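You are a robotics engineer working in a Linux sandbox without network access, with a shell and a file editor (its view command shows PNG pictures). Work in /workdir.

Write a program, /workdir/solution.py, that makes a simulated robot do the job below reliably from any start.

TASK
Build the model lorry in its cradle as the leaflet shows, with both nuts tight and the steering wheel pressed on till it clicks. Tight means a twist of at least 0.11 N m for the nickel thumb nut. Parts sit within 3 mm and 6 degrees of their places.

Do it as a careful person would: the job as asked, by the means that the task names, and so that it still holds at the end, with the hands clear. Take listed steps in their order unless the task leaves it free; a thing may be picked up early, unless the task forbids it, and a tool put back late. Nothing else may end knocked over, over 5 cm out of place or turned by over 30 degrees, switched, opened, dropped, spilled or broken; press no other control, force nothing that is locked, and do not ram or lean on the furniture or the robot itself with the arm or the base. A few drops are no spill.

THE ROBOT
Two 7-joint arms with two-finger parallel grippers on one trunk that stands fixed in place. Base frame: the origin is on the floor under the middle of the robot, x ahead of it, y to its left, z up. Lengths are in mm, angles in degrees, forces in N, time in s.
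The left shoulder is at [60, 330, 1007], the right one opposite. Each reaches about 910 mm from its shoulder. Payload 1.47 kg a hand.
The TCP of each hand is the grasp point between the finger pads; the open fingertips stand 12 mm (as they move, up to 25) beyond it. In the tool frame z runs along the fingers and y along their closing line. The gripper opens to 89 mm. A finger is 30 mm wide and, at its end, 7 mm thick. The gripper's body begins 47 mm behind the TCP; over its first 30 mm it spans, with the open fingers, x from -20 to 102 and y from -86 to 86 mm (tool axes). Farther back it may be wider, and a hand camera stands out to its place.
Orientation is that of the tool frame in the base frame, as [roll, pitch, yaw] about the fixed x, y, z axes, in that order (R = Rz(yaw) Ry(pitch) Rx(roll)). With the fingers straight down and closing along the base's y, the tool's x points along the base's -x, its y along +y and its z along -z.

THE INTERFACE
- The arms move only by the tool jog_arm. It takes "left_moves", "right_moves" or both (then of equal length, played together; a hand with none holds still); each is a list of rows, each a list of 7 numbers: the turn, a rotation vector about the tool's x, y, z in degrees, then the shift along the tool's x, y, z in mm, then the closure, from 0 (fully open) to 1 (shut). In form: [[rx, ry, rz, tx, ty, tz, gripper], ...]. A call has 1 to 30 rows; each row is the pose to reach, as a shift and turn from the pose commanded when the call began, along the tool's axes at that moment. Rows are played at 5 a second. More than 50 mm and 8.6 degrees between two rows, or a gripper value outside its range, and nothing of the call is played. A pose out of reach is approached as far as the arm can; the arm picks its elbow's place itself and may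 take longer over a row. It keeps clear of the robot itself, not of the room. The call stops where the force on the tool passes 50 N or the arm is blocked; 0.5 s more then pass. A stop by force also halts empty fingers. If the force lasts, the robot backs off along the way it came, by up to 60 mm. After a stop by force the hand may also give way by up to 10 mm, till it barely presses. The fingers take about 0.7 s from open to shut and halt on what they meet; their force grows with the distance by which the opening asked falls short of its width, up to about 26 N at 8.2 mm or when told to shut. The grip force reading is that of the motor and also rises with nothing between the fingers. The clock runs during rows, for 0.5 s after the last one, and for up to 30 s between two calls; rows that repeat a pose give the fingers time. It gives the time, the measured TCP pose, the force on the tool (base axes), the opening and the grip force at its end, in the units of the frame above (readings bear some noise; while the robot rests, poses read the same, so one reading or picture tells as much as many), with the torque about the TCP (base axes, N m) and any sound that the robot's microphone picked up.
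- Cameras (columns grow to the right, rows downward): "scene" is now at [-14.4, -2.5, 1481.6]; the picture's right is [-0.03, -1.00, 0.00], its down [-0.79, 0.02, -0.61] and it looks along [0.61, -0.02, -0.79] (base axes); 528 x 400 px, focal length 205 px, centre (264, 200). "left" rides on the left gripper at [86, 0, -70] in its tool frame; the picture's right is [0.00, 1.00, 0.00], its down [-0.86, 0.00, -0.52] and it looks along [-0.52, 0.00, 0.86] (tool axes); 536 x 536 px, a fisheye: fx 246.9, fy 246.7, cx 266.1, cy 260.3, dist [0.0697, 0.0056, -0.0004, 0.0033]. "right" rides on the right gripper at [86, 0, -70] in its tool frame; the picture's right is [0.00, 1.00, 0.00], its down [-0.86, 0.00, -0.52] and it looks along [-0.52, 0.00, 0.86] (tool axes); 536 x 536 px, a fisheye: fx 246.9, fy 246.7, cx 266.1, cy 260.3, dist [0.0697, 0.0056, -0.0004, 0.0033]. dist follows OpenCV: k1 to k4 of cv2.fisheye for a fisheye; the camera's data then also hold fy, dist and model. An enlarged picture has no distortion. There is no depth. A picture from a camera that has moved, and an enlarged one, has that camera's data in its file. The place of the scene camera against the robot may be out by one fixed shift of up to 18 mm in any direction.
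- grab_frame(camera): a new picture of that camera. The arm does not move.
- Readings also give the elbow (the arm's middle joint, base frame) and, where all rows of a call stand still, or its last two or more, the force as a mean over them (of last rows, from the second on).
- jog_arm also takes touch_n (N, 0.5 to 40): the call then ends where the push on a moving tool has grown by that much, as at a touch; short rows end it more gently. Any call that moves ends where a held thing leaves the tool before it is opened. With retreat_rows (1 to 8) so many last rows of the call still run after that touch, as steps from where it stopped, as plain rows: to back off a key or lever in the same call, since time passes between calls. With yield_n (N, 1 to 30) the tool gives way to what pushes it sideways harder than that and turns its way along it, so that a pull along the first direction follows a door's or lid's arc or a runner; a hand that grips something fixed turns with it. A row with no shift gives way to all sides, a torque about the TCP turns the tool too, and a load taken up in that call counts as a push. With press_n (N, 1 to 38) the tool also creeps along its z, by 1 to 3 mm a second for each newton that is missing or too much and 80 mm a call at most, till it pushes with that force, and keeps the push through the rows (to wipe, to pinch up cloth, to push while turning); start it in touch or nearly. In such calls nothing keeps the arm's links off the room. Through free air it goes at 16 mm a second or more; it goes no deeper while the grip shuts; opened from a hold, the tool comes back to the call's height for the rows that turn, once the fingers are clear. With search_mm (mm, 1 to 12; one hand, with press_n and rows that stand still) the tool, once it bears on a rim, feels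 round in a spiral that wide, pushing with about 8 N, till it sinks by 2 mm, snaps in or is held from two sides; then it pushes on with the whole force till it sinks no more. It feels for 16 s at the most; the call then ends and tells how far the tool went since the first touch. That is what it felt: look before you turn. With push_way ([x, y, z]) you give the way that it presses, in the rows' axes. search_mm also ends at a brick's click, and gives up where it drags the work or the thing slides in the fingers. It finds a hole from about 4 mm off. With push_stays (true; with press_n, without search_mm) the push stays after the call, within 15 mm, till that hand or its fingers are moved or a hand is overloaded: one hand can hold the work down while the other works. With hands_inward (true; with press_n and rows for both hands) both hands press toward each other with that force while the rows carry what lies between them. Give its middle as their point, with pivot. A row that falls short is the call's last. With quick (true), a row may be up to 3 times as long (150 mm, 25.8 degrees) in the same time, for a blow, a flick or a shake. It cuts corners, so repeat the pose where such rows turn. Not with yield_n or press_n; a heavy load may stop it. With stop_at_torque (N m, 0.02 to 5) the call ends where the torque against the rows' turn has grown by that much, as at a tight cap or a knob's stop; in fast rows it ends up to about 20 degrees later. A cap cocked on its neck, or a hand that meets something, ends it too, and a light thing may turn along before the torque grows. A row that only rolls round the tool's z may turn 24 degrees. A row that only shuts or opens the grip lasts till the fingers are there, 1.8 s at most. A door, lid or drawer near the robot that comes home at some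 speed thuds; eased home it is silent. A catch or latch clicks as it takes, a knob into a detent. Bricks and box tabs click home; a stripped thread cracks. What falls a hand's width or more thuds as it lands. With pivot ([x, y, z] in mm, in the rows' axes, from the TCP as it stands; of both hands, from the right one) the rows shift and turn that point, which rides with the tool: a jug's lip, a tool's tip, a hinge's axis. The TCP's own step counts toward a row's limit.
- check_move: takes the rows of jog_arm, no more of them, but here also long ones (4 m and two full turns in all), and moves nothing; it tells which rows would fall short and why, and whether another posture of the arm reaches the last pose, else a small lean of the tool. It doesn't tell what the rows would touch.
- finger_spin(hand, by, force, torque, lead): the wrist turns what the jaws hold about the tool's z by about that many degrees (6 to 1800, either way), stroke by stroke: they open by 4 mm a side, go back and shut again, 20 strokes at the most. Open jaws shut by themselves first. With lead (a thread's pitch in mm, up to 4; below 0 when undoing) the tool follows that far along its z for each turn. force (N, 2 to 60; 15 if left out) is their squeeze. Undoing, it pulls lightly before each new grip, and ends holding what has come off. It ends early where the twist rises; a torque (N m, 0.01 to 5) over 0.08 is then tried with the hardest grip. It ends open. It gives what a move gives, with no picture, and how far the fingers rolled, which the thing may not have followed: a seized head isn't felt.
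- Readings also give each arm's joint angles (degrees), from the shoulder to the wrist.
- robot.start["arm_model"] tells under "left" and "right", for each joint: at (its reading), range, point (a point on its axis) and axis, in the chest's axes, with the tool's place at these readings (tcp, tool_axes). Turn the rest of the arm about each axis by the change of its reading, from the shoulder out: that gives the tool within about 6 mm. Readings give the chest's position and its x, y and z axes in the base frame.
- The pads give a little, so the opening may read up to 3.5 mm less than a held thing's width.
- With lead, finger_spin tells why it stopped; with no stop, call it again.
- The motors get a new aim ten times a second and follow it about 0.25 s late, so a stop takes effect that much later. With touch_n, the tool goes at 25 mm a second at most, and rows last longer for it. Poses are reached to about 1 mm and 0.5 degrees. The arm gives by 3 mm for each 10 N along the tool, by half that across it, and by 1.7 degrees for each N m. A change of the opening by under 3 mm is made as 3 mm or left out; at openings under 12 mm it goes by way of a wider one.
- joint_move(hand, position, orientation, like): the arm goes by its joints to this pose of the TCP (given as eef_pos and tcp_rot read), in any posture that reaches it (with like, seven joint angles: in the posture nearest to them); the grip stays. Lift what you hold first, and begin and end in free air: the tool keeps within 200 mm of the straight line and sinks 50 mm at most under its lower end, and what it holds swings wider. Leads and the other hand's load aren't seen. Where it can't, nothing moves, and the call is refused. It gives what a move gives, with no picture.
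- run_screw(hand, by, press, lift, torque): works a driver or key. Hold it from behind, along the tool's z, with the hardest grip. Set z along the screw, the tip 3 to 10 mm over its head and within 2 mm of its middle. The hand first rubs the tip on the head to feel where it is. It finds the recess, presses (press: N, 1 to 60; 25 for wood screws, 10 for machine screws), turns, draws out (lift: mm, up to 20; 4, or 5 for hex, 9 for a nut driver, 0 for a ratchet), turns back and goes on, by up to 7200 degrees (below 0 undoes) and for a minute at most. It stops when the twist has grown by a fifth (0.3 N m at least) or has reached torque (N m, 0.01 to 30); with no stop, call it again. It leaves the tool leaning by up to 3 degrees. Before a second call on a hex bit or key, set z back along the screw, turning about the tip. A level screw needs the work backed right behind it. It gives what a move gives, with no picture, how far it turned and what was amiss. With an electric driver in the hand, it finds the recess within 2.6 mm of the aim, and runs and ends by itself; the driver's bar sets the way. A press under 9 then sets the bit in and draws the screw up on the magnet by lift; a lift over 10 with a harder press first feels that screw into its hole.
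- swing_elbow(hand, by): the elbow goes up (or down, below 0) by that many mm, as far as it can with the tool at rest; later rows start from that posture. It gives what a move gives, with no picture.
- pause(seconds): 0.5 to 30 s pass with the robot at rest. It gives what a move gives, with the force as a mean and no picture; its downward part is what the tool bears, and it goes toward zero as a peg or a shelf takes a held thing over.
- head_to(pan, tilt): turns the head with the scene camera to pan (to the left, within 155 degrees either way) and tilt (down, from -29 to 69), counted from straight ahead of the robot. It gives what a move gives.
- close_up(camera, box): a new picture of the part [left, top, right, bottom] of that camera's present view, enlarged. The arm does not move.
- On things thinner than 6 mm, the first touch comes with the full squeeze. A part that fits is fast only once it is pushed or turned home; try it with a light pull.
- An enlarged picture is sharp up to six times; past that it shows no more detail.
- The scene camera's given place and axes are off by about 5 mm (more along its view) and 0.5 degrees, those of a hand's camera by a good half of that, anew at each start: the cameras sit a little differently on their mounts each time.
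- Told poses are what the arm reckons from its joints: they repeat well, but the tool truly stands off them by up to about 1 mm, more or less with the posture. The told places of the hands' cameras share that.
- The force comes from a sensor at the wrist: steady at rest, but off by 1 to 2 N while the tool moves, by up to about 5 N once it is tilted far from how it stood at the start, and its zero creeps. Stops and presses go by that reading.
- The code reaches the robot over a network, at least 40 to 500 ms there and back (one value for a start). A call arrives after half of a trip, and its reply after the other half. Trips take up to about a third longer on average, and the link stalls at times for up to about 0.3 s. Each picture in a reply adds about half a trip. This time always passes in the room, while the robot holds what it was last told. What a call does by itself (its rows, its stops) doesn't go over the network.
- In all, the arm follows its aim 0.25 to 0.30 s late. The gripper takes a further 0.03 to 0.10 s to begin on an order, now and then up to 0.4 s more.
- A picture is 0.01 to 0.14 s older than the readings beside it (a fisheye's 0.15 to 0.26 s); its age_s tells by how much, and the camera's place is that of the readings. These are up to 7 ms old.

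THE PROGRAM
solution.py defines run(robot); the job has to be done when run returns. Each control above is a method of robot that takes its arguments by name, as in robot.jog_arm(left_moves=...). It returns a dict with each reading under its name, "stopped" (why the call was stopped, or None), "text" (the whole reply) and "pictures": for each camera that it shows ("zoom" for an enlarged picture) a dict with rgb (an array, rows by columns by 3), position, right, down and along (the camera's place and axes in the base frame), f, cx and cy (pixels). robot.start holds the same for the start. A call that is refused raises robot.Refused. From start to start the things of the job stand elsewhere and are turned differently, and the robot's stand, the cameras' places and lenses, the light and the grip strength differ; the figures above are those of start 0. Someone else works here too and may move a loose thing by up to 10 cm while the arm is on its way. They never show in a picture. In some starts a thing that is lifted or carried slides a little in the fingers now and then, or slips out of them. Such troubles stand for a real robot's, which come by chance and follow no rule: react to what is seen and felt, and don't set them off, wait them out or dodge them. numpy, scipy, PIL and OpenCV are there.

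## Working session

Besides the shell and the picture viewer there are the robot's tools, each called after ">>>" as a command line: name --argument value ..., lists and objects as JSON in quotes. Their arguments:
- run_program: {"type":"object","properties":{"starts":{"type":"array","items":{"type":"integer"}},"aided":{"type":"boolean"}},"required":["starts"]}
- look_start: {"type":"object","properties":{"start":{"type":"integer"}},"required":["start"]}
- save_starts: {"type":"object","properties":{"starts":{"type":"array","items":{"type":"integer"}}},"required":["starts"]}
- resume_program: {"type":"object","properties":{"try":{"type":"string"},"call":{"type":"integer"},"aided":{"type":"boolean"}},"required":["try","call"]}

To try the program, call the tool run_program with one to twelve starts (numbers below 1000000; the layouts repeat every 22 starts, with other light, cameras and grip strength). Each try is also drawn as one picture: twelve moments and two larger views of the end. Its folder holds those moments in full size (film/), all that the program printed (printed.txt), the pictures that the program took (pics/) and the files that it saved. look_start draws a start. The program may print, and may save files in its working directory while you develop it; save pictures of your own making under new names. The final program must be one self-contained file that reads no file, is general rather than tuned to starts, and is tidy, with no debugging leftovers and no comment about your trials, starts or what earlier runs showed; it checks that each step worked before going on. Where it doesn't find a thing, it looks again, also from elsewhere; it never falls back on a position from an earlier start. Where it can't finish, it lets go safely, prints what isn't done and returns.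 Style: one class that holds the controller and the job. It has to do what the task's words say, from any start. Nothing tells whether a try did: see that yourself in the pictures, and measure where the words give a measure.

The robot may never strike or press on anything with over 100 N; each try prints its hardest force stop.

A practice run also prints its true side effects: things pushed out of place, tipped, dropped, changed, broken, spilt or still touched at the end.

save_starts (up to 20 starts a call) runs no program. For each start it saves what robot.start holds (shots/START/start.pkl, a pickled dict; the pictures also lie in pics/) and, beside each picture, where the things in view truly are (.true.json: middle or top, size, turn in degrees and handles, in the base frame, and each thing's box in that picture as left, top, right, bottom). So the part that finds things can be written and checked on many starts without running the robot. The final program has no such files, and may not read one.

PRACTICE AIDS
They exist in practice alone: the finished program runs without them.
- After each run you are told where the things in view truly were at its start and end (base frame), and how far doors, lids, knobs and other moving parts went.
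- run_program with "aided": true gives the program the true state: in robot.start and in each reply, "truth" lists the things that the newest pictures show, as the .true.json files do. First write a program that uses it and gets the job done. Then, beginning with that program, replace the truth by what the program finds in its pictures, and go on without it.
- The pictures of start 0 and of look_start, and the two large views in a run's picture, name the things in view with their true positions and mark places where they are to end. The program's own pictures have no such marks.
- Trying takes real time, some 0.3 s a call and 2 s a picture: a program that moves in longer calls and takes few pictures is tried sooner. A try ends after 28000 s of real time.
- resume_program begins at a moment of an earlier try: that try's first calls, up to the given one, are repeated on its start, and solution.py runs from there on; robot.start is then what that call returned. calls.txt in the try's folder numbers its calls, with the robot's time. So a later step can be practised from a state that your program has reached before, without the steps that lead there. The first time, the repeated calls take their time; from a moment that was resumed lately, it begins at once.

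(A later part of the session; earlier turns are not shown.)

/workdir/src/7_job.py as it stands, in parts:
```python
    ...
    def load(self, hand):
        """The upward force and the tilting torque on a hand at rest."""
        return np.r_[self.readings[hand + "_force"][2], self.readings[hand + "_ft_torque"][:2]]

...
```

```bash
cd /workdir; cat src/7_job.py
```

```text
    # ------------------------------------------------------------ planning

    def plan(self, thing, goals, start=None):
        """The best hand and hold to bring a thing from where it is (or from start) to one of the goals, or None."""
        kind, start = thing.kind, thing.pose if start is None else start
        if kind.holds is None:
            kind.holds = [(yaw, width, *holds_of(kind, yaw, width)) for yaw, width in kind.widths]
        around = np.vstack([self.cloud(thing), self.others])
        sources, targets = start @ kind.alike, combined(np.array(goals), kind.alike)
        clouds = [thinned(around[around[:, 2] > T[2, 3] - 8], T[:3, 3]) for T in (start, np.mean(goals, axis=0))]
        best, own = None, thinned(kind.shape.cloud, kind.middle)
        for hand, (_, width, grips, costs) in itertools.product(HANDS, kind.holds):
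            usable = np.logical_and(*(((poses[:, 2, :3] @ grips[:, :3, 2].T) < -0.2).any(0) for poses in (sources, targets)))
            grips, costs = grips[usable], costs[usable] + 0.5 * (hand != self.busy_hand)
            boxes, wide = hand_boxes(width, opening_for(width)), hand_boxes(opening_for(width), opening_for(width))
            ends = [poses @ grips[:, None] for poses in (sources, targets)]
            rooms = [np.minimum(3 * (lowest_of(tools, boxes) - self.level) - 1.5, 20) for tools in ends]
            strains = [np.where(room > 1.4, strain_of(self.shoulder[hand], tools), np.inf) for tools, room in zip(ends, rooms)]
            strains[0] += abs(wrap(heading(ends[0][..., :3, 0]) - heading(self.tool(hand)[:3, 0]))) / 300
            bounds = costs + strains[0].min(1) + strains[1].min(1)
            for batch in np.array_split(np.argsort(bounds), len(bounds) // 500 + 1):
                limit = 30 if best is None else best.cost - 0.05
                if not (bounds[batch] < limit).any():
                    break
                sides = [(tools[batch], strain[batch], room[batch], boxes, cloud)
                         for tools, strain, room, cloud in zip(ends, strains, rooms, clouds)]
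                sides.append((grips[batch, None], 0, np.full((len(batch), 1), 3.5), wide, own))
                found = cheapest(costs[batch], sides, limit)
                if found is not None:
                    cost, hold, (source, target, _) = found
                    grip, (goal, turn) = grips[batch[hold]], divmod(target, len(kind.alike))
                    best = SimpleNamespace(
                        thing=thing, cost=cost, hand=hand, width=width, grip=grip, source=sources[source], goals=goals, goal=goal,
                        turn=kind.alike[turn], room=clearance(sources[source] @ grip, boxes, clouds[0]))
        LOG('plan', kind.name, best and (best.hand, 'c%.1f w%d' % (best.cost, best.width), 'tip', moved(best.grip, (0, 0, tip_of(best.width))), angles_of(best.grip), 'goal %d room %.1f' % (best.goal, best.room)))
        return best

    def free_spots(self, thing, near):
        """Places of the table with room for the thing, the handiest first."""
        radius = np.linalg.norm(thing.kind.shape.corners[:, :2], axis=1).max()
        room = cKDTree(np.vstack([self.cloud(thing), self.others])[:, :2]).query(self.free_top[:, :2])[0] - radius
        reach = np.linalg.norm(self.free_top[:, :2] - self.shoulder[self.nearest_hand(near)][:2], axis=1)
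        costs = np.linalg.norm(self.free_top - near, axis=1) + abs(reach - 500) - 4 * np.minimum(room, 55)
        spots = []
        for spot in self.free_top[np.argsort(costs)][room[np.argsort(costs)] > 15]:
            if len(spots) < 10 and all(np.linalg.norm(spot - other) > 70 for other in spots):
                spots.append(spot)
        return spots

    def plan_stopover(self, thing, goals):
        """A plan to stand the thing on a free spot from which another hold takes it to one of the goals, or None."""
        for spot in self.free_spots(thing, (thing.pose[:3, 3] + goals[0][:3, 3]) / 2):
            stands = [flat(*spot, yaw) for yaw in np.arange(0, thing.kind.period, 45)]
            onward = [self.plan(thing, goals, T) for T in stands]
            least = min((plan.cost for plan in onward if plan), default=0)
            stands = [T for T, plan in zip(stands, onward) if plan and plan.cost < least + 2]
            plan = self.plan(thing, stands) if stands else None
            if plan is not None:
                return plan
        return None

    # ------------------------------------------------------------ looking closely

    def screens(self, near, *without):
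        """The things round a pose that may hide what is being fitted."""
        return [(thing.kind.shape, thing.pose) for thing in self.things
                if not any(thing is other for other in (self.held, *without)) and gap_between(thing.pose, near)[0] < 180]

    def portrait(self, hand, thing):
        return self.picture(hand, moved(thing.pose, thing.kind.middle), min(thing.kind.size + 35, 190))

    def refit(self, thing, view, reach, turn=6):
        """Correct the place and heading of a thing; gives the fit's score."""
        shape, screens = thing.kind.shape, self.screens(thing.pose, thing)
        turn *= thing.kind.period > 90
        fits = []
        for way in HALF_TURN if thing.kind.period == 360 else (0,):
            T, _ = search(shape, thing.pose @ flat(yaw=way), [view], (reach, reach, 1, 0, 0, turn), screens, 0.3 + reach / 12)
            T, _ = refine(shape, T, [view], (2, 2, 0.5, 0, 0, turn / 2), screens, 0.3)
            fits.append(refine(shape, T, [view], (1, 1, 0.3, 0, 0, turn / 4), screens, 0.15))
        T, score = max(fits, key=lambda fit: fit[1])
        SHOW('refit ' + thing.kind.name, view, [(shape, T)], [f[1] for f in fits], T[:3, 3] - thing.pose[:3, 3], wrap(yaw_of(T) - yaw_of(thing.pose)))
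        if score > SEEN:
            thing.pose = T
        return score

    def look_in_hand(self, hand, view=None, doubt=False):
        """Correct where the held thing sits in the fingers, in case it has slid; tells whether it is seen there."""
        thing = self.held
        thing.pose = self.tool(hand) @ inverse(thing.grip)
        if view is None or thing.kind.size < 35:
            view = self.portrait(hand, thing)
        close, shape, before = seen_from(view, view.tool), thing.kind.shape, inverse(thing.grip)

        def fit(reaches, play):
            T = before
            for reach in reaches:
                T, _ = search(shape, T, [close], reach, pitch=0.2 + reach[0] / 12)
            for grain in (0.2, 0.12):
                T, score = refine(shape, T, [close], (max(play, 0.5), 0.3, play, 0.05, play, 0.05), grain=grain)
            return T, score

        T, score = fit([], 0.25)
        other, other_score = fit([(9, 0, 9, 0, 14, 0), (3, 0, 3, 0, 6, 0)], 2)
        slid = other_score > score + (0.02 if doubt else 0.1) and apparent_gap(shape, before, other, close) > 0.9
        LOG('   apparent', round(apparent_gap(shape, before, other, close), 2), 'SLID' * int(slid))
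        SHOW('hand ' + thing.kind.name, close, [(shape, other if slid else T)], [score, other_score], ((other if slid else T) - before)[:3, 3], turn_of((other if slid else T) @ thing.grip))
        if slid:
            T, score = other, other_score
        if score > 0.25:
            thing.grip, thing.pose = inverse(T), view.tool @ T
        return score > 0.25

    def guides_of(self, step):
        return [thing for kind in step.guides for thing in self.of_kind(kind) if thing.done or kind is CRADLE]

    def seat_pose(self, step, seat):
        return self.guides_of(step)[0].pose @ seat

    def look_at_lorry(self, step, views):
        """Correct the pose of the step's guides and of all that is built on them."""
        guides = self.guides_of(step)
        frame = guides[0].pose
        shape = merged([(thing.kind.shape, inverse(frame) @ thing.pose) for thing in guides])
        screens = self.screens(frame, *guides)
        T, _ = search(shape, frame, views, (3, 3, 1, 0, 0, 2), screens)
        T, _ = refine(shape, T, views, (1.5, 1.5, 1, 0, 0, 1), screens, 0.2)
        T, score = refine(shape, T, views, (1, 1, 0.5, 0.1, 0.1, 0.5), screens, 0.12)
        SHOW('lorry', views[-1], [(shape, T)], score, (T - frame)[:3, 3], turn_of(T @ inverse(frame)), screens=screens)
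        if score > 0.25:
            shift = flat(*T[:3, 3], yaw_of(T)) @ inverse(frame)
            for thing in self.things:
                if thing is guides[0] or (thing.seat is not None and RANK[thing.kind.name] > RANK.get(guides[0].kind.name, -1)):
                    thing.pose = shift @ thing.pose

    def fit_on_seat(self, thing, goal, views):
        """Fit a thing at or a little over a goal; gives its pose, the score, and how far it is aside and too high."""
        shape, screens, fits = thing.kind.shape, self.screens(goal, thing), []
        for guess in (goal, thing.pose, flat(z=3) @ goal, flat(z=6) @ goal):
            T, _ = refine(shape, guess, views, (1.5, 1.5, 1.5, 1.5, 1.5, 1.5), screens, 0.3)
            fits.append(refine(shape, T, views, (1, 1, 1, 1, 1, 1), screens, 0.15))
        T, score = max(fits[0], *((T, score - 0.03) for T, score in fits[1:]), key=lambda fit: fit[1])
        error = min(inverse(goal) @ T @ thing.kind.alike, key=lambda offset: np.linalg.norm(turn_of(offset)))
        shifts = moved(error, shape.corners) - shape.corners
        aside, rise = np.linalg.norm(shifts[:, :2].mean(0)), shifts[:, 2].max()
        SHOW('placed ' + thing.kind.name, views[-1], [(shape, T)], [f[1] for f in fits], error[:3, 3], turn_of(error), aside, rise, screens=screens)
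        return T, score, aside, rise

    def check_seated(self, step, thing, seat, hand, height=0.0):
        """Look, in doubt from three places, whether a thing sits on its seat or that high over it; if not, it is loose."""
        start, wide, close = self.tool(hand), [], []
        for side in (0, 55, -55):
            if side:
                self.travel(hand, self.raised_clear(hand, start @ flat(-20, side)))
            wide.append(self.picture(hand, moved(thing.pose, thing.kind.middle), 150))
            close.append(self.portrait(hand, thing) if thing.kind.size < 35 else wide[-1])
            self.look_at_lorry(step, wide)
            goal = flat(z=height) @ self.seat_pose(step, seat)
            T, score, aside, rise = self.fit_on_seat(thing, goal, close)
            if score > SEEN and aside < 2.2 and rise < 1.8:
                thing.pose, thing.seat = flat(*T[:2, 3], goal[2, 3] - height, yaw_of(T)), seat
                return
        thing.pose, thing.seat = T, None
        if score > SEEN:
            raise Setback("the %s does not sit right" % thing.kind.name)
        self.forget(thing)
        raise Setback("the %s is not seen on its seat" % thing.kind.name)

    # ------------------------------------------------------------ picking and placing

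    def pick(self, plan):
        """Look at the plan's thing from close by and take it; gives the plan as it was carried out."""
        thing = plan.thing
        for _ in range(3):
            hand, aim = plan.hand, plan.source @ plan.grip
            top = moved(thing.pose, thing.kind.shape.corners)[:, 2].max()
            lift = top + 8 - lowest_of(aim, hand_boxes(plan.width, plan.width))
            above, wide = flat(z=min(lift, 45)) @ aim, min(max(plan.width + 24, 50), FULL_OPENING)
            edge_on = plan.width < 3
            aside = 45 * edge_on * aim[:3, 1] * np.sign(aim[:3, 1] @ (self.shoulder[hand] - aim[:3, 3])) * (1, 1, 0)
            self.travel(hand, self.raised_clear(hand, flat(*aside) @ above) if edge_on else above, wide, descend=False)
            if self.refit(thing, self.portrait(hand, thing), 6) < SEEN:
                self.forget(thing)
                raise Setback("the %s is not where it was" % thing.kind.name)
            plan = self.plan(thing, plan.goals)
            if plan is None:
                raise Setback("no hold suits the " + thing.kind.name)
            if plan.hand == hand and np.less(gap_between(aim, plan.source @ plan.grip), (25, 25)).all():
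                break
        else:
            raise Setback("no hold was settled on for the " + thing.kind.name)
        aim = plan.source @ plan.grip
        opening = min(opening_for(plan.width) + np.clip(plan.room - 3, 0, 6), FULL_OPENING)
        self.travel(hand, flat(z=min(lift, 45)) @ aim, opening)
        if not self.follow(hand, [flat(z=6) @ aim], touch_n=3) or not self.follow(hand, [aim], step=3, touch_n=3):
            raise Setback("the fingers met something beside the " + thing.kind.name)
        self.set_jaws(hand, 0)
        if not -4 < self.width(hand) - plan.width < 2.5:
            self.set_jaws(hand, opening)
            raise Setback("the fingers missed the " + thing.kind.name)
        shift = (inverse(self.tool(hand)) @ plan.source - inverse(plan.grip))[:3, 3]
        LOG('grasp', shift, turn_of(inverse(self.tool(hand)) @ plan.source @ plan.grip), self.width(hand))
        thing.grip, self.held = plan.grip @ flat(-shift[0], 0, -shift[2]), thing
        if thing.home is None:
            thing.home = plan.source
        return plan

    def load(self, hand):
        """The upward force and the tilting torque on a hand at rest."""
        return np.r_[self.readings[hand + "_force"][2], self.readings[hand + "_ft_torque"][:2]]

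    def descend(self, hand, height, unloaded):
        """Go straight down to a height, easing past light catches; gives the way that is left and the push there."""
        push = 0
        for turn in range(24):
            tool = self.tool(hand)
            if tool[2, 3] < height + 0.6:
                break
            if turn % 4 == 0:
                self.follow(hand, [flat(z=height - tool[2, 3]) @ tool], step=1, touch_n=2)
                continue
            self.play(hand, [flat(z=-1) @ tool] * 3)
            push, *torque = self.load(hand) - unloaded
            LOG('step', round(self.tool(hand)[2, 3] - height, 1), round(push, 1), np.round(torque, 2))
            if push > 3 or np.linalg.norm(torque) > 0.13:
                break
        return self.tool(hand)[2, 3] - height, push

    def lower(self, hand, goal):
        """Feel the way down to a pose, trying a step to each side where it catches; gives the way that is left."""
        unloaded, offset = self.load(hand), (goal - self.tool(hand))[:2, 3]
        sides = sorted(itertools.product(range(-2, 3), repeat=2), key=lambda side: np.linalg.norm(side - offset))
        here, tried, least = (0, 0), [], np.inf
        for _ in range(16):
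            left, push = self.descend(hand, goal[2, 3], unloaded)
            if left < least - 0.7:
                least, tried = left, []
            tried.append(here)
            untried = [side for side in sides[:4 if least < 2 else 7] if side not in tried]
            if left < 0.9 or not untried:
                break
            self.play(hand, [flat(*np.subtract(untried[0], here), 1 + max(push, 0) / 2.5) @ self.tool(hand)] * 2)
            here = untried[0]
            LOG('side', here, round(left, 1))
        return left

    def release(self, hand, width, clear):
        """Open the jaws a little and draw the hand up."""
        thing, self.held = self.held, None
        thing.pose = self.tool(hand) @ inverse(thing.grip)
        self.set_jaws(hand, opening_for(width))
        self.follow(hand, [flat(z=clear) @ self.tool(hand)])

    def set_down(self, hand, place):
        """Stand the held thing at a place on the table."""
        thing = self.held
        self.travel(hand, flat(z=15) @ place @ thing.grip)
        self.look_in_hand(hand)
        self.follow(hand, [flat(z=12) @ place @ thing.grip])
        self.lower(hand, place @ thing.grip)
        self.release(hand, self.width(hand), 30)
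        thing.pose = thing.home = place

    def insert(self, step, plan, seat, doubt):
        """Bring the held thing over its seat by sight and lower it there; gives the way that is left."""
        hand, thing = plan.hand, self.held

        def aim(height):
            return flat(z=height) @ self.seat_pose(step, seat) @ plan.turn @ thing.grip

        def look():
            views.append(self.picture(hand, moved(flat(z=step.entry / 2) @ self.seat_pose(step, seat), thing.kind.middle), 160))
            if not self.look_in_hand(hand, views[-1], doubt=doubt):
                raise Setback("the %s is not seen in the fingers" % thing.kind.name)
            views[-1].screens.append((thing.kind.shape, thing.pose))
            self.look_at_lorry(step, views)
            LOG('error', (aim(0) - views[-1].tool)[:2, 3], turn_of(aim(0) @ inverse(views[-1].tool)))

        views = []
        back = -45 * flat(yaw=yaw_of(aim(0)))[:3, 0]
        self.travel(hand, self.raised_clear(hand, flat(*back) @ aim(step.entry + 5)))
        look()
        self.travel(hand, aim(step.entry + 5))
        for _ in range(3):
            look()
            self.follow(hand, [aim(step.entry + 3)])
            if np.less(gap_between(aim(step.entry + 4), views[-1].tool), (3.5, 2)).all():
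                break
        if abs(aim(0) - self.tool(hand))[:2, 3].max() > 0.6:
            self.follow(hand, [aim(step.entry + 3)])
        LOG('hover', (aim(0) - self.tool(hand))[:2, 3], turn_of(aim(0) @ inverse(self.tool(hand))))
        CHECK(locals())
        left = self.lower(hand, aim(step.rest + 0.3))
        LOG('down', round(left, 1), (self.tool(hand) - aim(0))[:3, 3])
        return left

    def place(self, step, plan, seat):
        hand, thing = plan.hand, self.held
        for attempt in range(3):
            if self.insert(step, plan, seat, attempt > 0) < 2:
                break
            self.follow(hand, [flat(z=step.entry + 5) @ self.tool(hand)])
        else:
            raise Setback("the %s does not go onto its seat" % thing.kind.name)
        if thing.kind is STEERING_WHEEL:
            self.press_on(hand)
        self.release(hand, plan.width, step.entry + 15)
        self.check_seated(step, thing, seat, hand, step.rest * (thing.kind is NUT))
        thing.done = thing.kind is not NUT

    # ------------------------------------------------------------ fastening

    def press_on(self, hand):
        """Press the held steering wheel down till it clicks."""
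        down = (-UP @ self.tool(hand)[:3, :3]).tolist()
        for force in (20, 27, 34):
            self.play(hand, [self.tool(hand)] * 10, press_n=force, push_way=down)
            LOG('press', force, self.readings.get("heard"))
            if "snap" in self.readings.get("heard", ""):
                return
        raise Setback("the steering wheel does not click")

    def roll(self, hand, angle, opening, step=22.0, sink=0, **options):
        """Set the jaws, then turn the hand about its own axis; tells whether it went all the way."""
        self.opening[hand] = opening
        rows = [[0, 0, float(turn), 0, 0, sink * (turn != 0), 1 - opening / FULL_OPENING]
                for turn in np.linspace(0, angle, int(abs(angle) / step) + 2).tolist()]
        return not self.call("jog_arm", **{hand + "_moves": rows}, **options)["stopped"]

    def screw_down(self, step, nut):
        """Run a nut that stands on its stud down stroke by stroke, and turn it on till it resists a test twist."""
        hand = min(HANDS, key=lambda hand: stretch_of(self.shoulder[hand], tool_pose(nut.pose[:3, 3], 0)))
        sense = 1 if hand == "right" else -1

        def aim(height, yaw):
            return tool_pose(self.seat_pose(step, nut.seat)[:3, 3] + (tip_of(20) + height) * UP, yaw)

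        def stroke(angle, height, **options):
            self.roll(hand, -140 - sense * self.readings[hand + "_joint angles"][6], 25)
            self.follow(hand, [aim(floor + height, yaw_of(self.tool(hand)))])
            return self.roll(hand, angle, 0, **options)

        yaw = self.bearing(hand, nut.pose[:3, 3]) + 130
        self.travel(hand, aim(27, yaw), 26)
        self.look_at_lorry(step, [self.picture(hand, nut.pose[:3, 3], 150)])
        self.follow(hand, [aim(22, yaw)])
        if not self.follow(hand, [aim(3, yaw)], step=3, touch_n=3):
            raise Setback("the fingers met something beside a nut")
        self.follow(hand, [aim(-2, yaw)], step=1, touch_n=2)
        floor, tight = (self.tool(hand) - aim(0, yaw))[2, 3], False
        LOG('floor', floor)
        self.follow(hand, [aim(floor + 2, yaw)])
        for _ in range(14):
            if not stroke(280, 2, sink=1, stop_at_torque=0.06):
                stroke(60, 1, step=3, stop_at_torque=FIRM_TWIST)
                tight = not stroke(45, 1, step=3, stop_at_torque=TEST_TWIST)
            if tight or self.width(hand) < 15:
                break
        self.set_jaws(hand, 25)
        self.follow(hand, [flat(z=25) @ self.tool(hand)])
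        self.check_seated(step, nut, nut.seat, hand, 0 if tight else step.rest)
        nut.done = tight

    # ------------------------------------------------------------ the job

    def advance(self, step):
        """Do the next thing that a step of the leaflet needs."""
        for thing in self.of_kind(step.kind):
            if thing.seat is not None and not thing.done:
                return self.screw_down(step, thing)
        if self.missing(step.kind):
            self.look_for(step.kind)
        seats = [seat for seat in step.seats if not any(seat is thing.seat for thing in self.things)]
        goals = [self.seat_pose(step, seat) for seat in seats]
        loose = [thing for thing in self.of_kind(step.kind) if thing.seat is None]
        plans = list(filter(None, (self.plan(thing, goals) for thing in loose)))
        if plans:
            plan = self.pick(min(plans, key=lambda plan: plan.cost))
            return self.place(step, plan, seats[plan.goal])
        plan = self.plan_stopover(loose[0], goals)
        if plan is None:
            raise Setback("no hold suits the " + step.kind.name)
        plan = self.pick(plan)
        return self.set_down(plan.hand, plan.goals[plan.goal] @ plan.turn)

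    def recover(self):
        """After a setback: put back what is still held, and get the hand up."""
        hand, thing = self.busy_hand, self.held
        if thing is not None:
            self.set_down(hand, thing.home)
        if hand is not None:
            self.follow(hand, [self.within_reach(hand, flat(z=40) @ self.tool(hand))])

    def undone(self, step):
        return len(step.seats) - sum(thing.done for thing in self.of_kind(step.kind))

    def carry_out(self, step):
        for _ in range(3 * len(step.seats) + 5):
            if not self.undone(step):
                return
            CHECK()
            try:
                self.advance(step)
            except Setback as setback:
                print("Setback: %s." % setback)
                LOG('SETBACK', setback)
                self.recover()
        if self.undone(step):
            raise Setback("the %s could not be fitted" % step.kind.name)

    def build(self):
        self.find_cradle()
        self.survey()
        for step in LEAFLET:
            self.carry_out(step)

    def withdraw(self):
        """Let go of what is held, and take the hands away."""
        try:
            self.recover()
            if self.busy_hand is not None:
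                self.park(self.busy_hand)
        except Setback as setback:
            print("The hands could not be cleared: %s." % setback)

    def run(self):
        try:
            self.build()
        except Setback as setback:
            print("Giving up: %s." % setback)
        self.withdraw()
        left = ["%d x %s" % (self.undone(step), step.kind.name) for step in LEAFLET if self.undone(step)]
        print("Not done: %s." % ", ".join(left) if left else "The lorry is built.")
        LOG('FINISHED', left)


def run(robot):
    LorryBuilder(robot).run()
```

```bash
cd /workdir; cat dev/harness.py dev/off.py dev/build.py dev/wrap.sh dev/then.sh dev/sum.py dev/ed.py; ls runs | tr '\n' ' '; df -h . | tail -1
```

```text
import os,sys,glob,types,time,pickle,numpy as np
sys.path.insert(0,'/workdir/dev')
np.set_printoptions(suppress=True,linewidth=250,precision=2)
def load():
    src=''.join(open(f).read() for f in sorted(glob.glob('/workdir/src/*.py')))
    m=types.ModuleType('job'); import linecache; linecache.cache['job.py']=(len(src),None,src.splitlines(True),'job.py')
    exec(compile(src,'job.py','exec'),m.__dict__); return m
class Spy:
    b=None
    def __init__(s,r):
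        s.r=r; s.start=r.start; s.Refused=r.Refused; s.out=open('log.txt','w',buffering=1); s.n=0; s.t0=time.time()
    def log(s,*a): print(*a,file=s.out)
    def __getattr__(s,name):
        def f(**k):
            t=time.time(); s.n+=1
            try: r=getattr(s.r,name)(**k)
            except Exception as e: s.log(s.n,name,'REFUSED',e); raise
            h=k.get('hand') or k.get('camera') or ('left' if 'left_moves' in k else 'right' if 'right_moves' in k else getattr(s,'h','right')); s.h=h; s.last=r
            opt={a:b for a,b in k.items() if 'moves' not in a and a not in('hand','camera','position','orientation','like')}
            if h+'_eef_pos' in r:
                extra={a:b for a,b in r.items() if not a.startswith(('left_','right_','chest','head','stopped in')) and 'joints allow' not in a and a not in('t','text','stopped','pictures','truth')}
                s.log(s.n,'%.0f/%.0f'%(time.time()-s.t0,r['t']),name[:5],h[0],len(k.get(h+'_moves',[])),opt or '',r[h+'_eef_pos'],r[h+'_tcp_rot'],'w',r[h+'_gripper_width'],'F',r[h+'_force'],np.round(r[h+'_joint angles']).astype(int).tolist(),(r['stopped'] or '')[:70],extra or '')
            if getattr(s,'b',None) is not None and s.b.held is not None and r.get('pictures') and r.get('truth'):
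                Ti=np.linalg.inv(s.b.tool(h)); c=[(Ti@np.r_[t['centre'],1],t) for t in r['truth'] if s.b.held.kind.name in t['name'] and 'centre' in t]
                if c: p,t=min(c,key=lambda x:np.linalg.norm(x[0])); s.log('   truth in hand',p[:3],'tilt',t.get('tilt'))
            elif name=='check_move': s.log(s.n,'check',r['text'][:200])
            if 'left the tool' in (r.get('stopped') or '') and os.path.exists('/workdir/dev/ABORT'): print('SLIP',s.b.held and s.b.held.kind.name,s.n); s.r.pause(seconds=1); raise RuntimeError('slip')
            return r
        return f
def hooks(J,spy):
    import cv2,os
    J.LOG=spy.log; os.makedirs('dbg',exist_ok=True)
    def SHOW(tag,view,items,*info,screens=()):
        im=view.rgb.copy()
        for sh,T in items:
            for u in J.visible_edges(sh,T,view,screens,500).pixels: cv2.circle(im,tuple(np.round(u*8).astype(int)),6,(255,0,255),-1,cv2.LINE_AA,3)
        cv2.putText(im,f'{spy.n} {tag}',(4,18),0,.6,(255,255,0),1,cv2.LINE_AA)
        cv2.imwrite(f'dbg/{spy.n:03d}_{tag.replace(" ","_")}.jpg',im[...,::-1]); spy.log('  ',tag,*[np.round(x,2) for x in info]); pickle.dump((view,[T for _,T in items]),open(f'dbg/{spy.n:03d}_{tag.replace(" ","_")}.pkl','wb')) if tag[:5]!='lorry' else 0
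    J.SHOW=SHOW
    J.KEEP=lambda name,x: pickle.dump(x,open(name+'.pkl','wb'))
def named(J):
    d={k:v for k,v in vars(J).items() if k.isupper() and isinstance(v,types.SimpleNamespace)}
    for i,st in enumerate(J.LEAFLET):
        d['step%d'%i]=st
        for j,x in enumerate(st.seats): d['seat%d_%d'%(i,j)]=x
    return d
def save(J,obj,f):
    ids={id(v):k for k,v in named(J).items()}
    class P(pickle.Pickler):
        def persistent_id(s,o): return ids.get(id(o))
    P(open(f,'wb')).dump(obj)
def restore(J,f):
    d=named(J)
    class U(pickle.Unpickler):
        def persistent_load(s,k): return d[k]
    return U(open(f,'rb')).load()
def main(robot,run=None,call=0,then=None):
    import traceback
    J=load(); spy=Spy(robot); hooks(J,spy); extra=None
    if run:
        st,extra=restore(J,min(glob.glob('/workdir/runs/%s*/state_%03d.pkl'%(run,call)),key=len))
        b=J.LorryBuilder.__new__(J.LorryBuilder); vars(b).update(st); b.robot=spy; spy.n=call
        b.find_cradle=lambda:None; first=[1]; survey=b.survey
        b.survey=lambda: first.pop() if first else survey()
    else: b=J.LorryBuilder(spy)
    def CHECK(loc={}):
        save(J,({k:v for k,v in vars(b).items() if k!='robot' and not callable(v)},{k:v for k,v in loc.items() if k in('step','plan','seat')}),'state_%03d.pkl'%spy.n)
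    J.CHECK=CHECK; spy.b=b
    try: then(J,b,types.SimpleNamespace(**extra)) if then else b.run()
    except Exception as e: spy.log(traceback.format_exc()); print('EXC',repr(e)[:200])
import sys,pickle,glob,types,time,cv2; sys.path.insert(0,'/workdir/dev')
import harness,numpy as np
from show import mont,lab
J=harness.load(); J.LOG=lambda *a:print(*a); J.SHOW=J.KEEP=J.CHECK=lambda *a,**k:None
def rundir(run): return min(glob.glob('/workdir/runs/%s*'%run),key=len)
def state(run,call):
    st,extra=harness.restore(J,rundir(run)+'/state_%03d.pkl'%call)
    b=J.LorryBuilder.__new__(J.LorryBuilder); vars(b).update(st); return b,types.SimpleNamespace(**extra)
def dbg(run,pat): return [pickle.load(open(f,'rb')) for f in sorted(glob.glob(rundir(run)+'/dbg/'+pat+'*.pkl'))]
def draw(view,items,screens=(),col=(255,0,255)):
    im=view.rgb.copy()
    for sh,T in items:
        for u in J.visible_edges(sh,T,view,screens,600).pixels: cv2.circle(im,tuple(np.round(u*8).astype(int)),6,col,-1,cv2.LINE_AA,3)
    return im
import glob,re,sys,ast
src=''.join(open(f).read() for f in sorted(glob.glob('/workdir/src/*.py')))
src=''.join(l for l in src.splitlines(True) if not re.match(r'\s*(LOG|SHOW|KEEP|CHECK)\(',l))
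head='''"""Builds the model lorry in its cradle, in the order of the leaflet.

The hands' cameras survey the table, and solid models of the kit's parts are fitted to the edges in their pictures.
Each part is taken with a hold planned for both ends of its way, looked at in the fingers, brought over its seat by
sight, lowered by touch and looked at again once it is let go. The nuts are run down and tested with a twist, and the
steering wheel is pressed till it clicks. Lengths are in mm, angles in degrees, poses are 4x4 matrices.
"""
'''
src=head+src; ast.parse(src)
open(sys.argv[1] if len(sys.argv)>1 else '/workdir/solution.py','w').write(src); print(len(src.splitlines()),'lines')
#!/bin/bash
# usage: wrap.sh [RUN CALL]
if [ -n "$1" ]; then A=",'$1',$2"; fi
printf "import sys; sys.path.insert(0,'/workdir/dev')\nimport harness\ndef run(robot): harness.main(robot$A)\n" > /workdir/solution.py
#!/bin/bash
# usage: then.sh MODULE RUN CALL
printf "import sys; sys.path.insert(0,'/workdir/dev')\nimport harness,$1\ndef run(robot): harness.main(robot,'$2',$3,$1.then)\n" > /workdir/solution.py
import sys,glob,re
for run in sorted(glob.glob('/workdir/runs/%s*'%sys.argv[1])):
    L=open(run+'/log.txt').read().splitlines(); out=[]; n=0; sides=0; kind=''
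    for l in L:
        m=re.match(r'(\d+) \d+/\d+ ',l)
        if m:
            n=int(m[1])
            if 'left the tool' in l: out.append('%d SLIP %s'%(n,kind))
            if 'out of reach' in l: out.append('%d REACH '%n+l.split('arm can')[1][4:90])
            continue
        l=re.sub(r' +',' ',l).strip()
        if l.startswith('plan'): kind=re.match(r"plan ([a-z ]+)",l)[1].strip()
        if l.startswith('plan') and l.endswith('None'): out.append('%d noplan %s'%(n,kind)) if not out or 'noplan' not in out[-1] else 0
        if l.startswith('side ('): sides+=1
        if l.startswith('down'):
            if sides>2 or float(l.split()[1])>1.2: out.append('%d %s sides %d left %s'%(n,kind,sides,l.split()[1]))
            sides=0
        if 'SLID' in l: out.append('%d slid %s %s'%(n,kind,l.split()[1]))
        if l.startswith('SETBACK'): out.append('%d %s'%(n,l))
        if l.startswith('press') and 'snap' not in l: out.append('%d %s'%(n,l))
        if l.startswith(('lorry','refit','placed')):
            sc=max(map(float,re.findall(r"\d\.\d*",re.match(r"[a-z ]+(\[[^\]]*\]|\S+)",l)[1])),default=0)
            if sc<0.45: out.append('%d low %s %s %.2f'%(n,l[:6],kind,sc))
    print(run.split('/')[-1],n,'calls |','; '.join(out)[:int(sys.argv[2]) if len(sys.argv)>2 else 900],'|',L[-1][:60])
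def sub(f,a,b,n=1):
    f='/workdir/src/'+f if '/' not in f else f
    s=open(f).read(); assert s.count(a)>=1,(f,a); open(f,'w').write(s.replace(a,b) if n==0 else s.replace(a,b,n))
def cut(f,start,end,new):
    f='/workdir/src/'+f if '/' not in f else f
    s=open(f).read(); i=s.index(start); j=s.index(end,i) if end else len(s); open(f,'w').write(s[:i]+new+s[j:])
017_start12 017_start7 017_start8 017_start9 018_start7 019_start7 020_start12 020_start7 020_start8 020_start9 021_start7 022_start7 023_start12 023_start5 023_start7 023_start9 024_start12 025_start12 026_start12 027_start12 028_start12 029_start12 030_start12 031_start12 032_start12 033_start12 034_start12 035_start0 035_start3 035_start7 035_start9 036_start1 036_start16 036_start2 036_start20 036_start5 036_start6 040_start15 040_start4 041_start1 041_start16 041_start2 041_start20 041_start4 041_start7 041_start8 042_start3 043_start3 /dev/vda        252G  6.0G   76G   8% /
```

```bash
cd /workdir; for r in runs/*; do n=$(grep -c '^grasp' $r/log.txt); s=$(grep -c 'left the tool' $r/log.txt); sl=$(grep -c SLID $r/log.txt); echo -n "$(basename $r):$n/$s/$sl  "; done; echo; grep -h -B2 'left the tool' runs/*/log.txt | cut -c1-230
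```

```text
017_start12:6/1/0  017_start7:6/0/0  017_start8:1/0/0  017_start9:5/0/0  018_start7:0/0/0  019_start7:0/0/0  020_start12:7/0/0  020_start7:9/0/0  020_start8:4/1/0  020_start9:9/0/0  021_start7:0/0/0  022_start7:0/0/0  023_start12:7/0/0  023_start5:7/0/0  023_start7:3/1/0  023_start9:7/0/0  024_start12:1/0/1  025_start12:1/0/0  026_start12://  027_start12://  028_start12://  029_start12://  030_start12://  031_start12:22/0/2  032_start12:0/0/0  033_start12:0/0/0  034_start12:0/0/0  035_start0:17/0/2  035_start3:17/0/0  035_start7:8/2/1  035_start9:17/0/0  036_start1:8/0/0  036_start16:0/0/0  036_start2:4/2/0  036_start20:1/2/0  036_start5:18/0/0  036_start6:8/0/1  040_start15://  040_start4://  041_start1:0/0/0  041_start16:18/0/2  041_start2:4/2/0  041_start20:7/1/0  041_start4:0/0/0  041_start7:8/0/0  041_start8:10/2/3  042_start3:1/0/0  043_start3:1/1/0  
178 186/370 jog_a r 14 {'stop_at_torque': 0.06} [644.1, -33.3, 832.2] [180.0, -1.1, -87.1] w 0.0 F [-1.9, 0.3, 4.0] [7, 49, 31, 73, -27, 65, 128]  
179 187/374 jog_a r 14  [644.2, -34.6, 830.2] [-179.1, -0.4, -178.8] w 25.0 F [-0.1, -0.3, -0.8] [-9, 66, 67, 70, -60, 80, -128]  
180 188/376 jog_a r 14 {'stop_at_torque': 0.06} [644.4, -34.3, 832.0] [-179.0, 0.6, 129.5] w 0.0 F [0.4, -0.3, 0.3] [-8, 63, 62, 70, -55, 77, -78] stopped in row 4 (right hand): the held thing left the tool; the comma 
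--
   lorry 0.62 [ 0.13 -0.84  0.85] [-0.02  0.03 -0.15]
error [49.97 -0.68] [-0.01  2.51 -0.27]
105 133/212 jog_a l 2  [436.2, 19.4, 817.0] [-180.0, -0.1, 0.1] w 0.0 F [-0.5, -0.6, -0.2] [62, 17, -23, 124, 10, 41, 32] stopped in row 2 (left hand): the held thing left the tool; the comman 
--
grasp [-0.28 -0.25 -0.67] [ 0.   -0.2  -0.22] 4.0
114 178/266 jog_a l 3  [305.9, 187.7, 820.8] [180.0, -0.2, -38.9] w 3.5 F [-0.4, -0.6, -0.6] [57, -24, -30, 165, -19, 38, 5]  
115 179/268 jog_a l 17  [462.4, 156.1, 842.0] [180.0, 0.1, -76.3] w 0.0 F [0.3, 0.1, 0.3] [65, 7, -42, 133, 7, 42, -58] stopped in row 7 (left hand): the held thing left the tool; the comman 
--
   hand end board [0.48 0.48] [0.51 0.56 0.  ] [ 0.01 -0.   -0.01]
315 540/719 jog_a l 3  [834.4, 57.5, 834.0] [179.8, -30.1, -43.7] w 2.0 F [0.5, -0.6, -0.3] [25, 73, -25, 37, 46, 50, -45]  
316 541/721 jog_a l 16  [801.3, 48.1, 873.3] [179.7, -30.0, -26.5] w 0.0 F [0.2, -0.7, 0.1] [40, 59, -35, 62, 47, 40, -29] stopped in row 4 (left hand): the held thing left the tool; the comman 
--
    reply = getattr(self.robot, name)(**arguments)
  File "/workdir/dev/harness.py", line 27, in f
    if 'left the tool' in (r.get('stopped') or '') and os.path.exists('/workdir/dev/ABORT'): print('SLIP',s.b.held and s.b.held.kind.name,s.n); s.r.pause(seconds=1); raise RuntimeError('slip')
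--
grasp [-0.67 -0.47 -0.19] [-0.2  -0.3   0.05] 44.0
134 251/265 jog_a r 3  [300.9, -300.2, 823.5] [-179.8, -0.3, 57.5] w 44.0 F [0.1, -0.8, -1.8] [-114, 68, 112, 167, -63, 73, -5]  
135 252/266 jog_a r 9  [375.3, -317.8, 832.2] [-179.5, 0.1, 75.8] w 0.0 F [-0.2, -0.2, -0.1] [-101, 64, 104, 152, -66, 74, -25] stopped in row 4 (right hand): the held thing left the tool; the comma 
--
    reply = getattr(self.robot, name)(**arguments)
  File "/workdir/dev/harness.py", line 27, in f
    if 'left the tool' in (r.get('stopped') or '') and os.path.exists('/workdir/dev/ABORT'): print('SLIP',s.b.held and s.b.held.kind.name,s.n); s.r.pause(seconds=1); raise RuntimeError('slip')
--
78 205/211 jog_a l 2  [398.1, 263.0, 776.0] [-179.9, 0.1, -51.1] w 3.7 F [0.0, 0.1, -0.3] [32, 0, -21, 155, 0, 25, -40]  
grasp [-0.06 -0.6  -0.08] [-0.1   0.1  -0.13] 3.7
79 206/213 jog_a l 3  [397.9, 263.4, 821.1] [-179.9, 0.1, -51.1] w 0.0 F [-0.1, 0.2, 0.0] [31, -9, -20, 154, -6, 35, -36] stopped in row 3 (left hand): the held thing left the tool; the comman 
--
    reply = getattr(self.robot, name)(**arguments)
  File "/workdir/dev/harness.py", line 27, in f
    if 'left the tool' in (r.get('stopped') or '') and os.path.exists('/workdir/dev/ABORT'): print('SLIP',s.b.held and s.b.held.kind.name,s.n); s.r.pause(seconds=1); raise RuntimeError('slip')
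--
93 463/202 jog_a r 2  [540.9, -229.4, 775.6] [179.8, 0.0, -83.0] w 4.0 F [-0.5, 0.1, 0.4] [-34, 31, 47, 122, -35, 41, 119]  
grasp [ 0.38  0.11 -0.1 ] [ 0.2  -0.    0.04] 4.0
94 465/203 jog_a r 3  [541.1, -229.5, 820.5] [179.8, 0.0, -83.0] w 0.0 F [-0.6, 0.0, -0.2] [-39, 26, 53, 121, -29, 46, 115] stopped in row 3 (right hand): the held thing left the tool; the comma 
--
grasp [-0.18 -1.01  0.63] [-0.1  -0.2  -0.19] 4.0
107 503/241 jog_a r 3  [541.1, -226.8, 820.5] [-179.9, -0.2, 97.2] w 4.0 F [-0.5, -0.1, -0.5] [-24, 20, 37, 122, -18, 43, -73]  
108 507/244 jog_a r 17  [387.4, -330.6, 836.6] [179.8, -0.6, 0.1] w 0.0 F [0.5, 0.2, 0.3] [-31, -17, 33, 156, 15, 39, -11] stopped in row 15 (right hand): the held thing left the tool; the comm 
--
246 900/639 jog_a l 2  [630.1, 63.2, 768.0] [-179.8, -0.1, 30.2] w 20.1 F [-0.3, 0.0, 0.0] [37, 46, -16, 86, 14, 51, 47]  
grasp [ 0.58  0.4  -0.31] [-0.2  -0.1   0.21] 20.1
247 901/640 jog_a l 3  [630.0, 63.2, 813.8] [-179.8, -0.2, 30.2] w 0.0 F [-0.1, 0.4, 0.0] [38, 42, -17, 85, 13, 56, 48] stopped in row 3 (left hand): the held thing left the tool; the comman 
--
99 470/223 jog_a l 2  [601.5, 197.4, 777.5] [179.8, -0.1, 4.7] w 4.0 F [0.2, -0.7, 0.3] [36, 34, -25, 107, 21, 43, 5]  
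grasp [-0.12 -0.47  0.52] [ 0.2  -0.1  -0.17] 4.0
100 472/225 jog_a l 3  [601.3, 197.3, 822.3] [179.7, -0.4, 4.8] w 0.0 F [0.0, -0.2, 0.1] [38, 29, -27, 106, 18, 48, 7] stopped in row 3 (left hand): the held thing left the tool; the comman 
--
SETBACK the end board does not go onto its seat
599 1328/1162 jog_a r 2  [482.4, -54.7, 877.7] [-179.8, 0.9, 1.6] w 2.0 F [0.1, 0.4, -0.7] [32, 13, 1, 116, 0, 52, 31]  
600 1329/1164 jog_a r 17  [532.7, -112.6, 877.7] [-179.6, 0.9, 39.9] w 0.0 F [0.3, -0.4, -0.2] [22, 16, 3, 112, -1, 53, -15] stopped in row 7 (right hand): the held thing left the tool; the comma {'heard': 'thud'}
--
110 50/196 jog_a r 13 {'touch_n': 1.5} [377.1, -804.7, 763.9] [-179.8, -0.1, -58.8] w 39.6 F [-0.2, 0.5, 1.1] [-22, 43, -40, 102, 36, 48, -20] stopped in row 10 (right hand): the force on the tool changed by as mu 
111 51/198 jog_a r 2  [377.7, -805.2, 765.8] [-179.8, -0.2, -58.8] w 0.0 F [0.5, 0.2, 4.4] [-22, 43, -40, 102, 36, 48, -20]  
112 51/199 jog_a r 3  [377.0, -804.5, 823.5] [-179.8, -0.3, -58.8] w 0.0 F [-0.2, 0.2, 0.5] [-19, 37, -44, 102, 31, 54, -18] stopped in row 3 (right hand): the held thing left the tool; the comma grep: runs/026_start12/log.txt: No such file or directory
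grep: runs/026_start12/log.txt: No such file or directory
grep: runs/026_start12/log.txt: No such file or directory
grep: runs/027_start12/log.txt: No such file or directory
grep: runs/027_start12/log.txt: No such file or directory
grep: runs/027_start12/log.txt: No such file or directory
grep: runs/028_start12/log.txt: No such file or directory
grep: runs/028_start12/log.txt: No such file or directory
grep: runs/028_start12/log.txt: No such file or directory
grep: runs/029_start12/log.txt: No such file or directory
grep: runs/029_start12/log.txt: No such file or directory
grep: runs/029_start12/log.txt: No such file or directory
grep: runs/030_start12/log.txt: No such file or directory
grep: runs/030_start12/log.txt: No such file or directory
grep: runs/030_start12/log.txt: No such file or directory
grep: runs/040_start15/log.txt: No such file or directory
grep: runs/040_start15/log.txt: No such file or directory
grep: runs/040_start15/log.txt: No such file or directory
grep: runs/040_start4/log.txt: No such file or directory
grep: runs/040_start4/log.txt: No such file or directory
grep: runs/040_start4/log.txt: No such file or directory
```

View /workdir/start0/pics/000_scene.png

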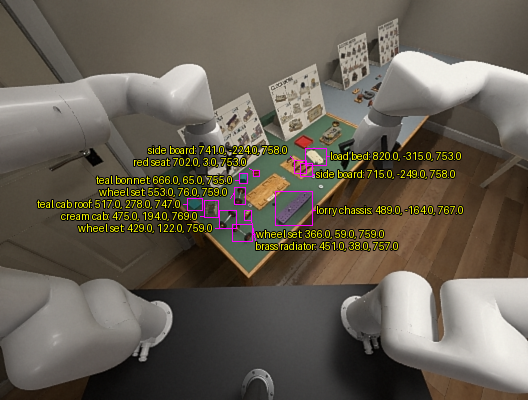

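```bash
cd /workdir; cat > dev/joints.py <<'E'
import re,glob,sys,numpy as np
for run in sorted(glob.glob('/workdir/runs/%s*/log.txt'%sys.argv[1])):
    d={'l':[],'r':[]}
    for l in open(run):
        m=re.match(r'(\d+) \d+/\d+ \S+ ([lr]) .*F \[[^\]]*\] (\[[^\]]*\])',l)
        if m: d[m[2]].append(eval(m[3]))
    print(run.split('/')[-2],*[h+' '+' '.join('%d..%d'%(a,b) for a,b in zip(np.min(v,0),np.max(v,0))) for h,v in d.items() if v],sep=' | ')
E
python3 dev/joints.py 035; python3 dev/joints.py 036; python3 dev/joints.py 041; python3 -c "
import pickle; s=pickle.load(open('shots/0/start.pkl','rb')); print(s['arm_model']['left']['range'], s['arm_model']['right']['range'])"; cat dev/exp1.py | head -50; python3 dev/sum.py 041 600
```

```text
035_start0 | l -4..106 -46..56 -75..11 56..142 -24..53 29..96 -150..114 | r -49..68 -42..71 -46..72 42..131 -62..2 35..94 -153..141
035_start3 | l -19..58 -47..64 -35..27 38..126 -25..7 78..97 -136..122 | r -171..-8 -81..30 -8..133 60..151 -38..83 40..93 -156..143
035_start7 | l 8..75 -50..79 -69..9 35..166 -25..59 25..94 -144..140 | r -157..34 -41..68 -14..140 38..130 -57..0 71..109 -151..139
035_start9 | l -6..67 -56..62 -40..21 40..126 -33..11 78..103 -136..121 | r -93..17 -56..41 -24..80 92..172 -26..26 23..90 -158..141
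036_start1 | l 23..96 -58..69 -60..4 40..141 -35..43 34..105 -140..139 | r -126..24 -69..59 -10..150 39..127 -43..50 49..92 -152..115
036_start16 | l -4..150 -65..70 -155..12 86..152 -39..36 45..100 -151..117 | r -156..95 -49..67 -59..139 40..127 -49..5 59..109 -140..135
036_start2 | l -17..63 -41..63 -28..27 40..133 -24..8 31..92 -139..122 | r -122..14 -56..68 -19..121 92..168 -75..17 26..98 -128..137
036_start20 | l -12..57 -39..36 -26..12 79..155 -8..14 25..90 -153..117 | r -157..58 -46..62 -27..139 77..138 -58..9 61..109 -149..143
036_start5 | l -110..65 -51..72 -38..139 42..125 -63..7 58..114 -138..122 | r -173..74 -56..32 -48..118 97..174 -14..64 22..91 -141..170
036_start6 | l -11..47 -40..56 -34..13 43..134 -17..23 31..92 -152..116 | r -122..83 -54..76 -48..132 37..133 -46..54 36..97 -146..131
041_start1 | l 22..96 -58..47 -60..-10 85..141 -34..41 53..105 -136..103 | r -127..24 -70..45 -10..150 37..127 -24..50 64..92 -152..116
041_start16 | l -16..50 -55..75 -39..55 39..151 -45..18 25..94 -151..139 | r -158..95 -49..71 -59..139 38..127 -81..2 34..109 -140..134
041_start2 | l -17..63 -41..63 -30..27 39..132 -24..8 32..93 -139..123 | r -73..14 -64..31 -19..70 86..157 -35..43 26..98 -128..137
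041_start20 | l -12..57 -41..46 -29..12 79..155 -18..14 25..93 -153..117 | r -158..58 -60..75 -27..154 44..155 -58..63 23..121 -149..143
041_start4 | l -2..43 -35..21 -13..4 67..125 -7..-2 89..92 -133..8 | r -82..12 -87..5 -23..83 97..169 -14..28 46..98 -60..147
041_start7 | l -2..72 -50..76 -54..15 36..166 -24..42 22..94 -144..139 | r -156..34 -41..67 -14..141 38..130 -56..0 72..110 -151..140
041_start8 | l -13..75 -52..58 -39..23 66..141 -30..41 30..101 -154..139 | r -42..77 -54..67 -55..78 71..142 -57..20 33..102 -156..144
[[-175.0, 175.0], [-116.0, 118.0], [-175.0, 175.0], [-3.0, 181.0], [-175.0, 175.0], [-95.0, 178.0], [-175.0, 175.0]] [[-175.0, 175.0], [-116.0, 118.0], [-175.0, 175.0], [-3.0, 181.0], [-175.0, 175.0], [-95.0, 178.0], [-175.0, 175.0]]
import numpy as np,pickle
def then(J,b,x):
    flat,UP=J.flat,J.UP; spy=b.robot
    def truth(h,p,name):
        v=b.picture(h,p,160); J.SHOW('x',v,[]); t=min((t for t in spy.last['truth'] if name in t['name']),key=lambda t:np.linalg.norm(np.subtract(t['centre'],p)))
        print('  truth',t['centre'],t['yaw'],t['tilt'],t.get('foot_top_z')); return t
    h='right'; b.travel(h,J.tool_pose((480,-500,1000),-30))
    for k in range(2):
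        j=np.array(b.readings[h+'_joint angles']); like=j.copy(); like[:3]=J.wrap(j[0]+180),-j[1],J.wrap(j[2]+180)
        if abs(j[0])<90: break
        t0=b.readings['t']
        try: r=b.call('joint_move',hand=h,position=list(b.readings[h+'_eef_pos']),orientation=list(b.readings[h+'_tcp_rot']),like=like.tolist()); print(j,'->',r[h+'_joint angles'],r['t']-t0,r['stopped'])
        except J.Setback as e: print(j,e); b.travel(h,J.tool_pose((400,-450,1080),-30))
    th=b.of_kind(J.SIDE_BOARD)[0]; spot=b.free_spots(th,th.pose[:3,3])[0]
    p=b.pick(b.plan(th,[th.pose])); h=p.hand
    yaw=b.bearing(h,spot)
    b.travel(h,J.tool_pose(spot+45*UP,yaw,0,35)); b.held=None; b.things.remove(th) if 0 else None
    b.things=[t for t in b.things if t is not th]; b.set_jaws(h,40); b.follow(h,[J.tool_pose(spot+90*UP,yaw)])
    for lean,off,opening in ((45,-20,38),(30,-20,38),(0,0,38),(45,0,38)):
        t=truth(h,spot,'side board'); c=np.array(t['centre']); spot=np.r_[c[:2],b.level]
        y=yaw+J.wrap(t['yaw']-yaw,180); d=flat(yaw=y)[:3,0]
        T=J.tool_pose((0,0,0),y,lean); corner=np.array([-15*(lean>0),0,J.tip_of(28)]); T[:3,3]=spot+off*d-T[:3,:3]@corner
        b.follow(h,[flat(z=40)@T],opening); b.follow(h,[flat(z=6)@T]); b.follow(h,[flat(z=-5)@T],step=1,touch_n=1.5)
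        z=(b.tool(h)-T)[2,3]; f0=b.readings[h+'_force']; b.set_jaws(h,0); w=b.width(h); f=b.readings[h+'_force']
        at=b.tool(h); b.follow(h,[flat(z=60)@at]); print('lean',lean,'touch z %.1f'%z,f0,'width',w,f,'after lift',b.width(h))
        truth(h,c+60*UP,'side board')
        if lean and b.width(h)>20:
            q=b.tool(h); b.follow(h,[J.tool_pose(q[:3,3]+50*UP,y,lean-90)]); print(' turned',b.width(h),b.readings[h+'_tcp_rot']); truth(h,b.tool(h)[:3,3],'side board'); b.follow(h,[q])
        b.follow(h,[flat(z=2)@at]); b.set_jaws(h,40); b.follow(h,[J.tool_pose(spot+90*UP,yaw)])
041_start1 70 calls |  | holder ways [[np.float64(1.45), np.float64(1.42), np.float64
041_start16 822 calls | 392 slid side board 1.0; 425 side board sides 6 left 11.8; 460 side board sides 6 left 11.0; 495 side board sides 6 left 12.5; 496 SETBACK the side board does not go onto its seat; 655 side board sides 17 left 5.7; 658 slid side board 1.1; 681 side board sides 4 left -0.5 | FINISHED []
041_start2 372 calls | 94 SLIP wheel set; 94 SETBACK the wheel set slipped out of the fingers; 108 SLIP wheel set; 108 SETBACK the wheel set slipped out of the fingers; 169 SETBACK a wheel set was not found; 191 SETBACK a wheel set was not found; 213 SETBACK a wheel set was not found; 235 SETBACK a wheel set was not found; 257 SETBACK a wheel set was not found; 279 SETBACK a wheel set was not found; 301 SETBACK a wheel set was not found; 323 SETBACK a wheel set was not found; 345 SETBACK a wheel set was not found; 367 SETBACK a wheel set was not found | FINISHED ['1 x wheel set', '1 x chassis', '1 x load bed', '2
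041_start20 334 calls | 247 SLIP nut; 247 SETBACK the nut slipped out of the fingers; 260 low refit  nut 0.33; 267 SETBACK the fingers missed the nut; 270 low refit  nut 0.32; 270 SETBACK the nut is not where it was; 298 SETBACK a nut was not found; 325 noplan nut; 325 SETBACK no hold suits the nut; 327 noplan nut; 327 SETBACK no hold suits the nut; 328 noplan nut; 328 SETBACK no hold suits the nut; 329 noplan nut; 329 SETBACK no hold suits the nut; 330 noplan nut; 330 SETBACK no hold suits the nut | FINISHED ['1 x nut', '2 x end board', '2 x side board', '1 x
041_start4 45 calls | 42 REACH row 7 (row 7: the arm would meet the robot's body; short by 30.0 mm and 1.0 degrees)"} | FINISHED ['3 x wheel set', '1 x chassis', '1 x load bed', '2
041_start7 366 calls | 143 low lorry  chassis 0.42; 263 low lorry  nut 0.43; 334 low refit  end board 0.00; 334 SETBACK the end board is not where it was; 341 low refit  end board 0.43; 345 SETBACK the fingers met something beside the end board; 352 SETBACK the fingers met something beside the end board; 355 noplan end board; 355 SETBACK no hold suits the end board; 357 noplan end board; 357 SETBACK no hold suits the end board; 358 noplan end board; 358 SETBACK no hold suits the end board; 359 noplan end board; 359 SETBACK no hold suits the end board; 360 noplan end board; 360 SETBACK no hold suits the end board; 36 | FINISHED ['1 x end board', '2 x side board', '1 x seat', '1 
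041_start8 603 calls | 100 SLIP wheel set; 100 SETBACK the wheel set slipped out of the fingers; 106 low refit  wheel set 0.03; 106 SETBACK the wheel set is not where it was; 190 slid load bed 0.92; 381 end board sides 6 left 16.7; 384 slid end board 0.95; 416 end board sides 6 left 11.8; 451 end board sides 6 left 11.6; 452 SETBACK the end board does not go onto its seat; 526 end board sides 12 left 16.2; 529 slid end board 0.97; 561 end board sides 6 left 10.8; 597 end board sides 6 left 10.2; 598 SETBACK the end board does not go onto its seat; 600 SLIP end board | FINISHED ['2 x end board', '2 x side board', '1 x seat', '1 
```

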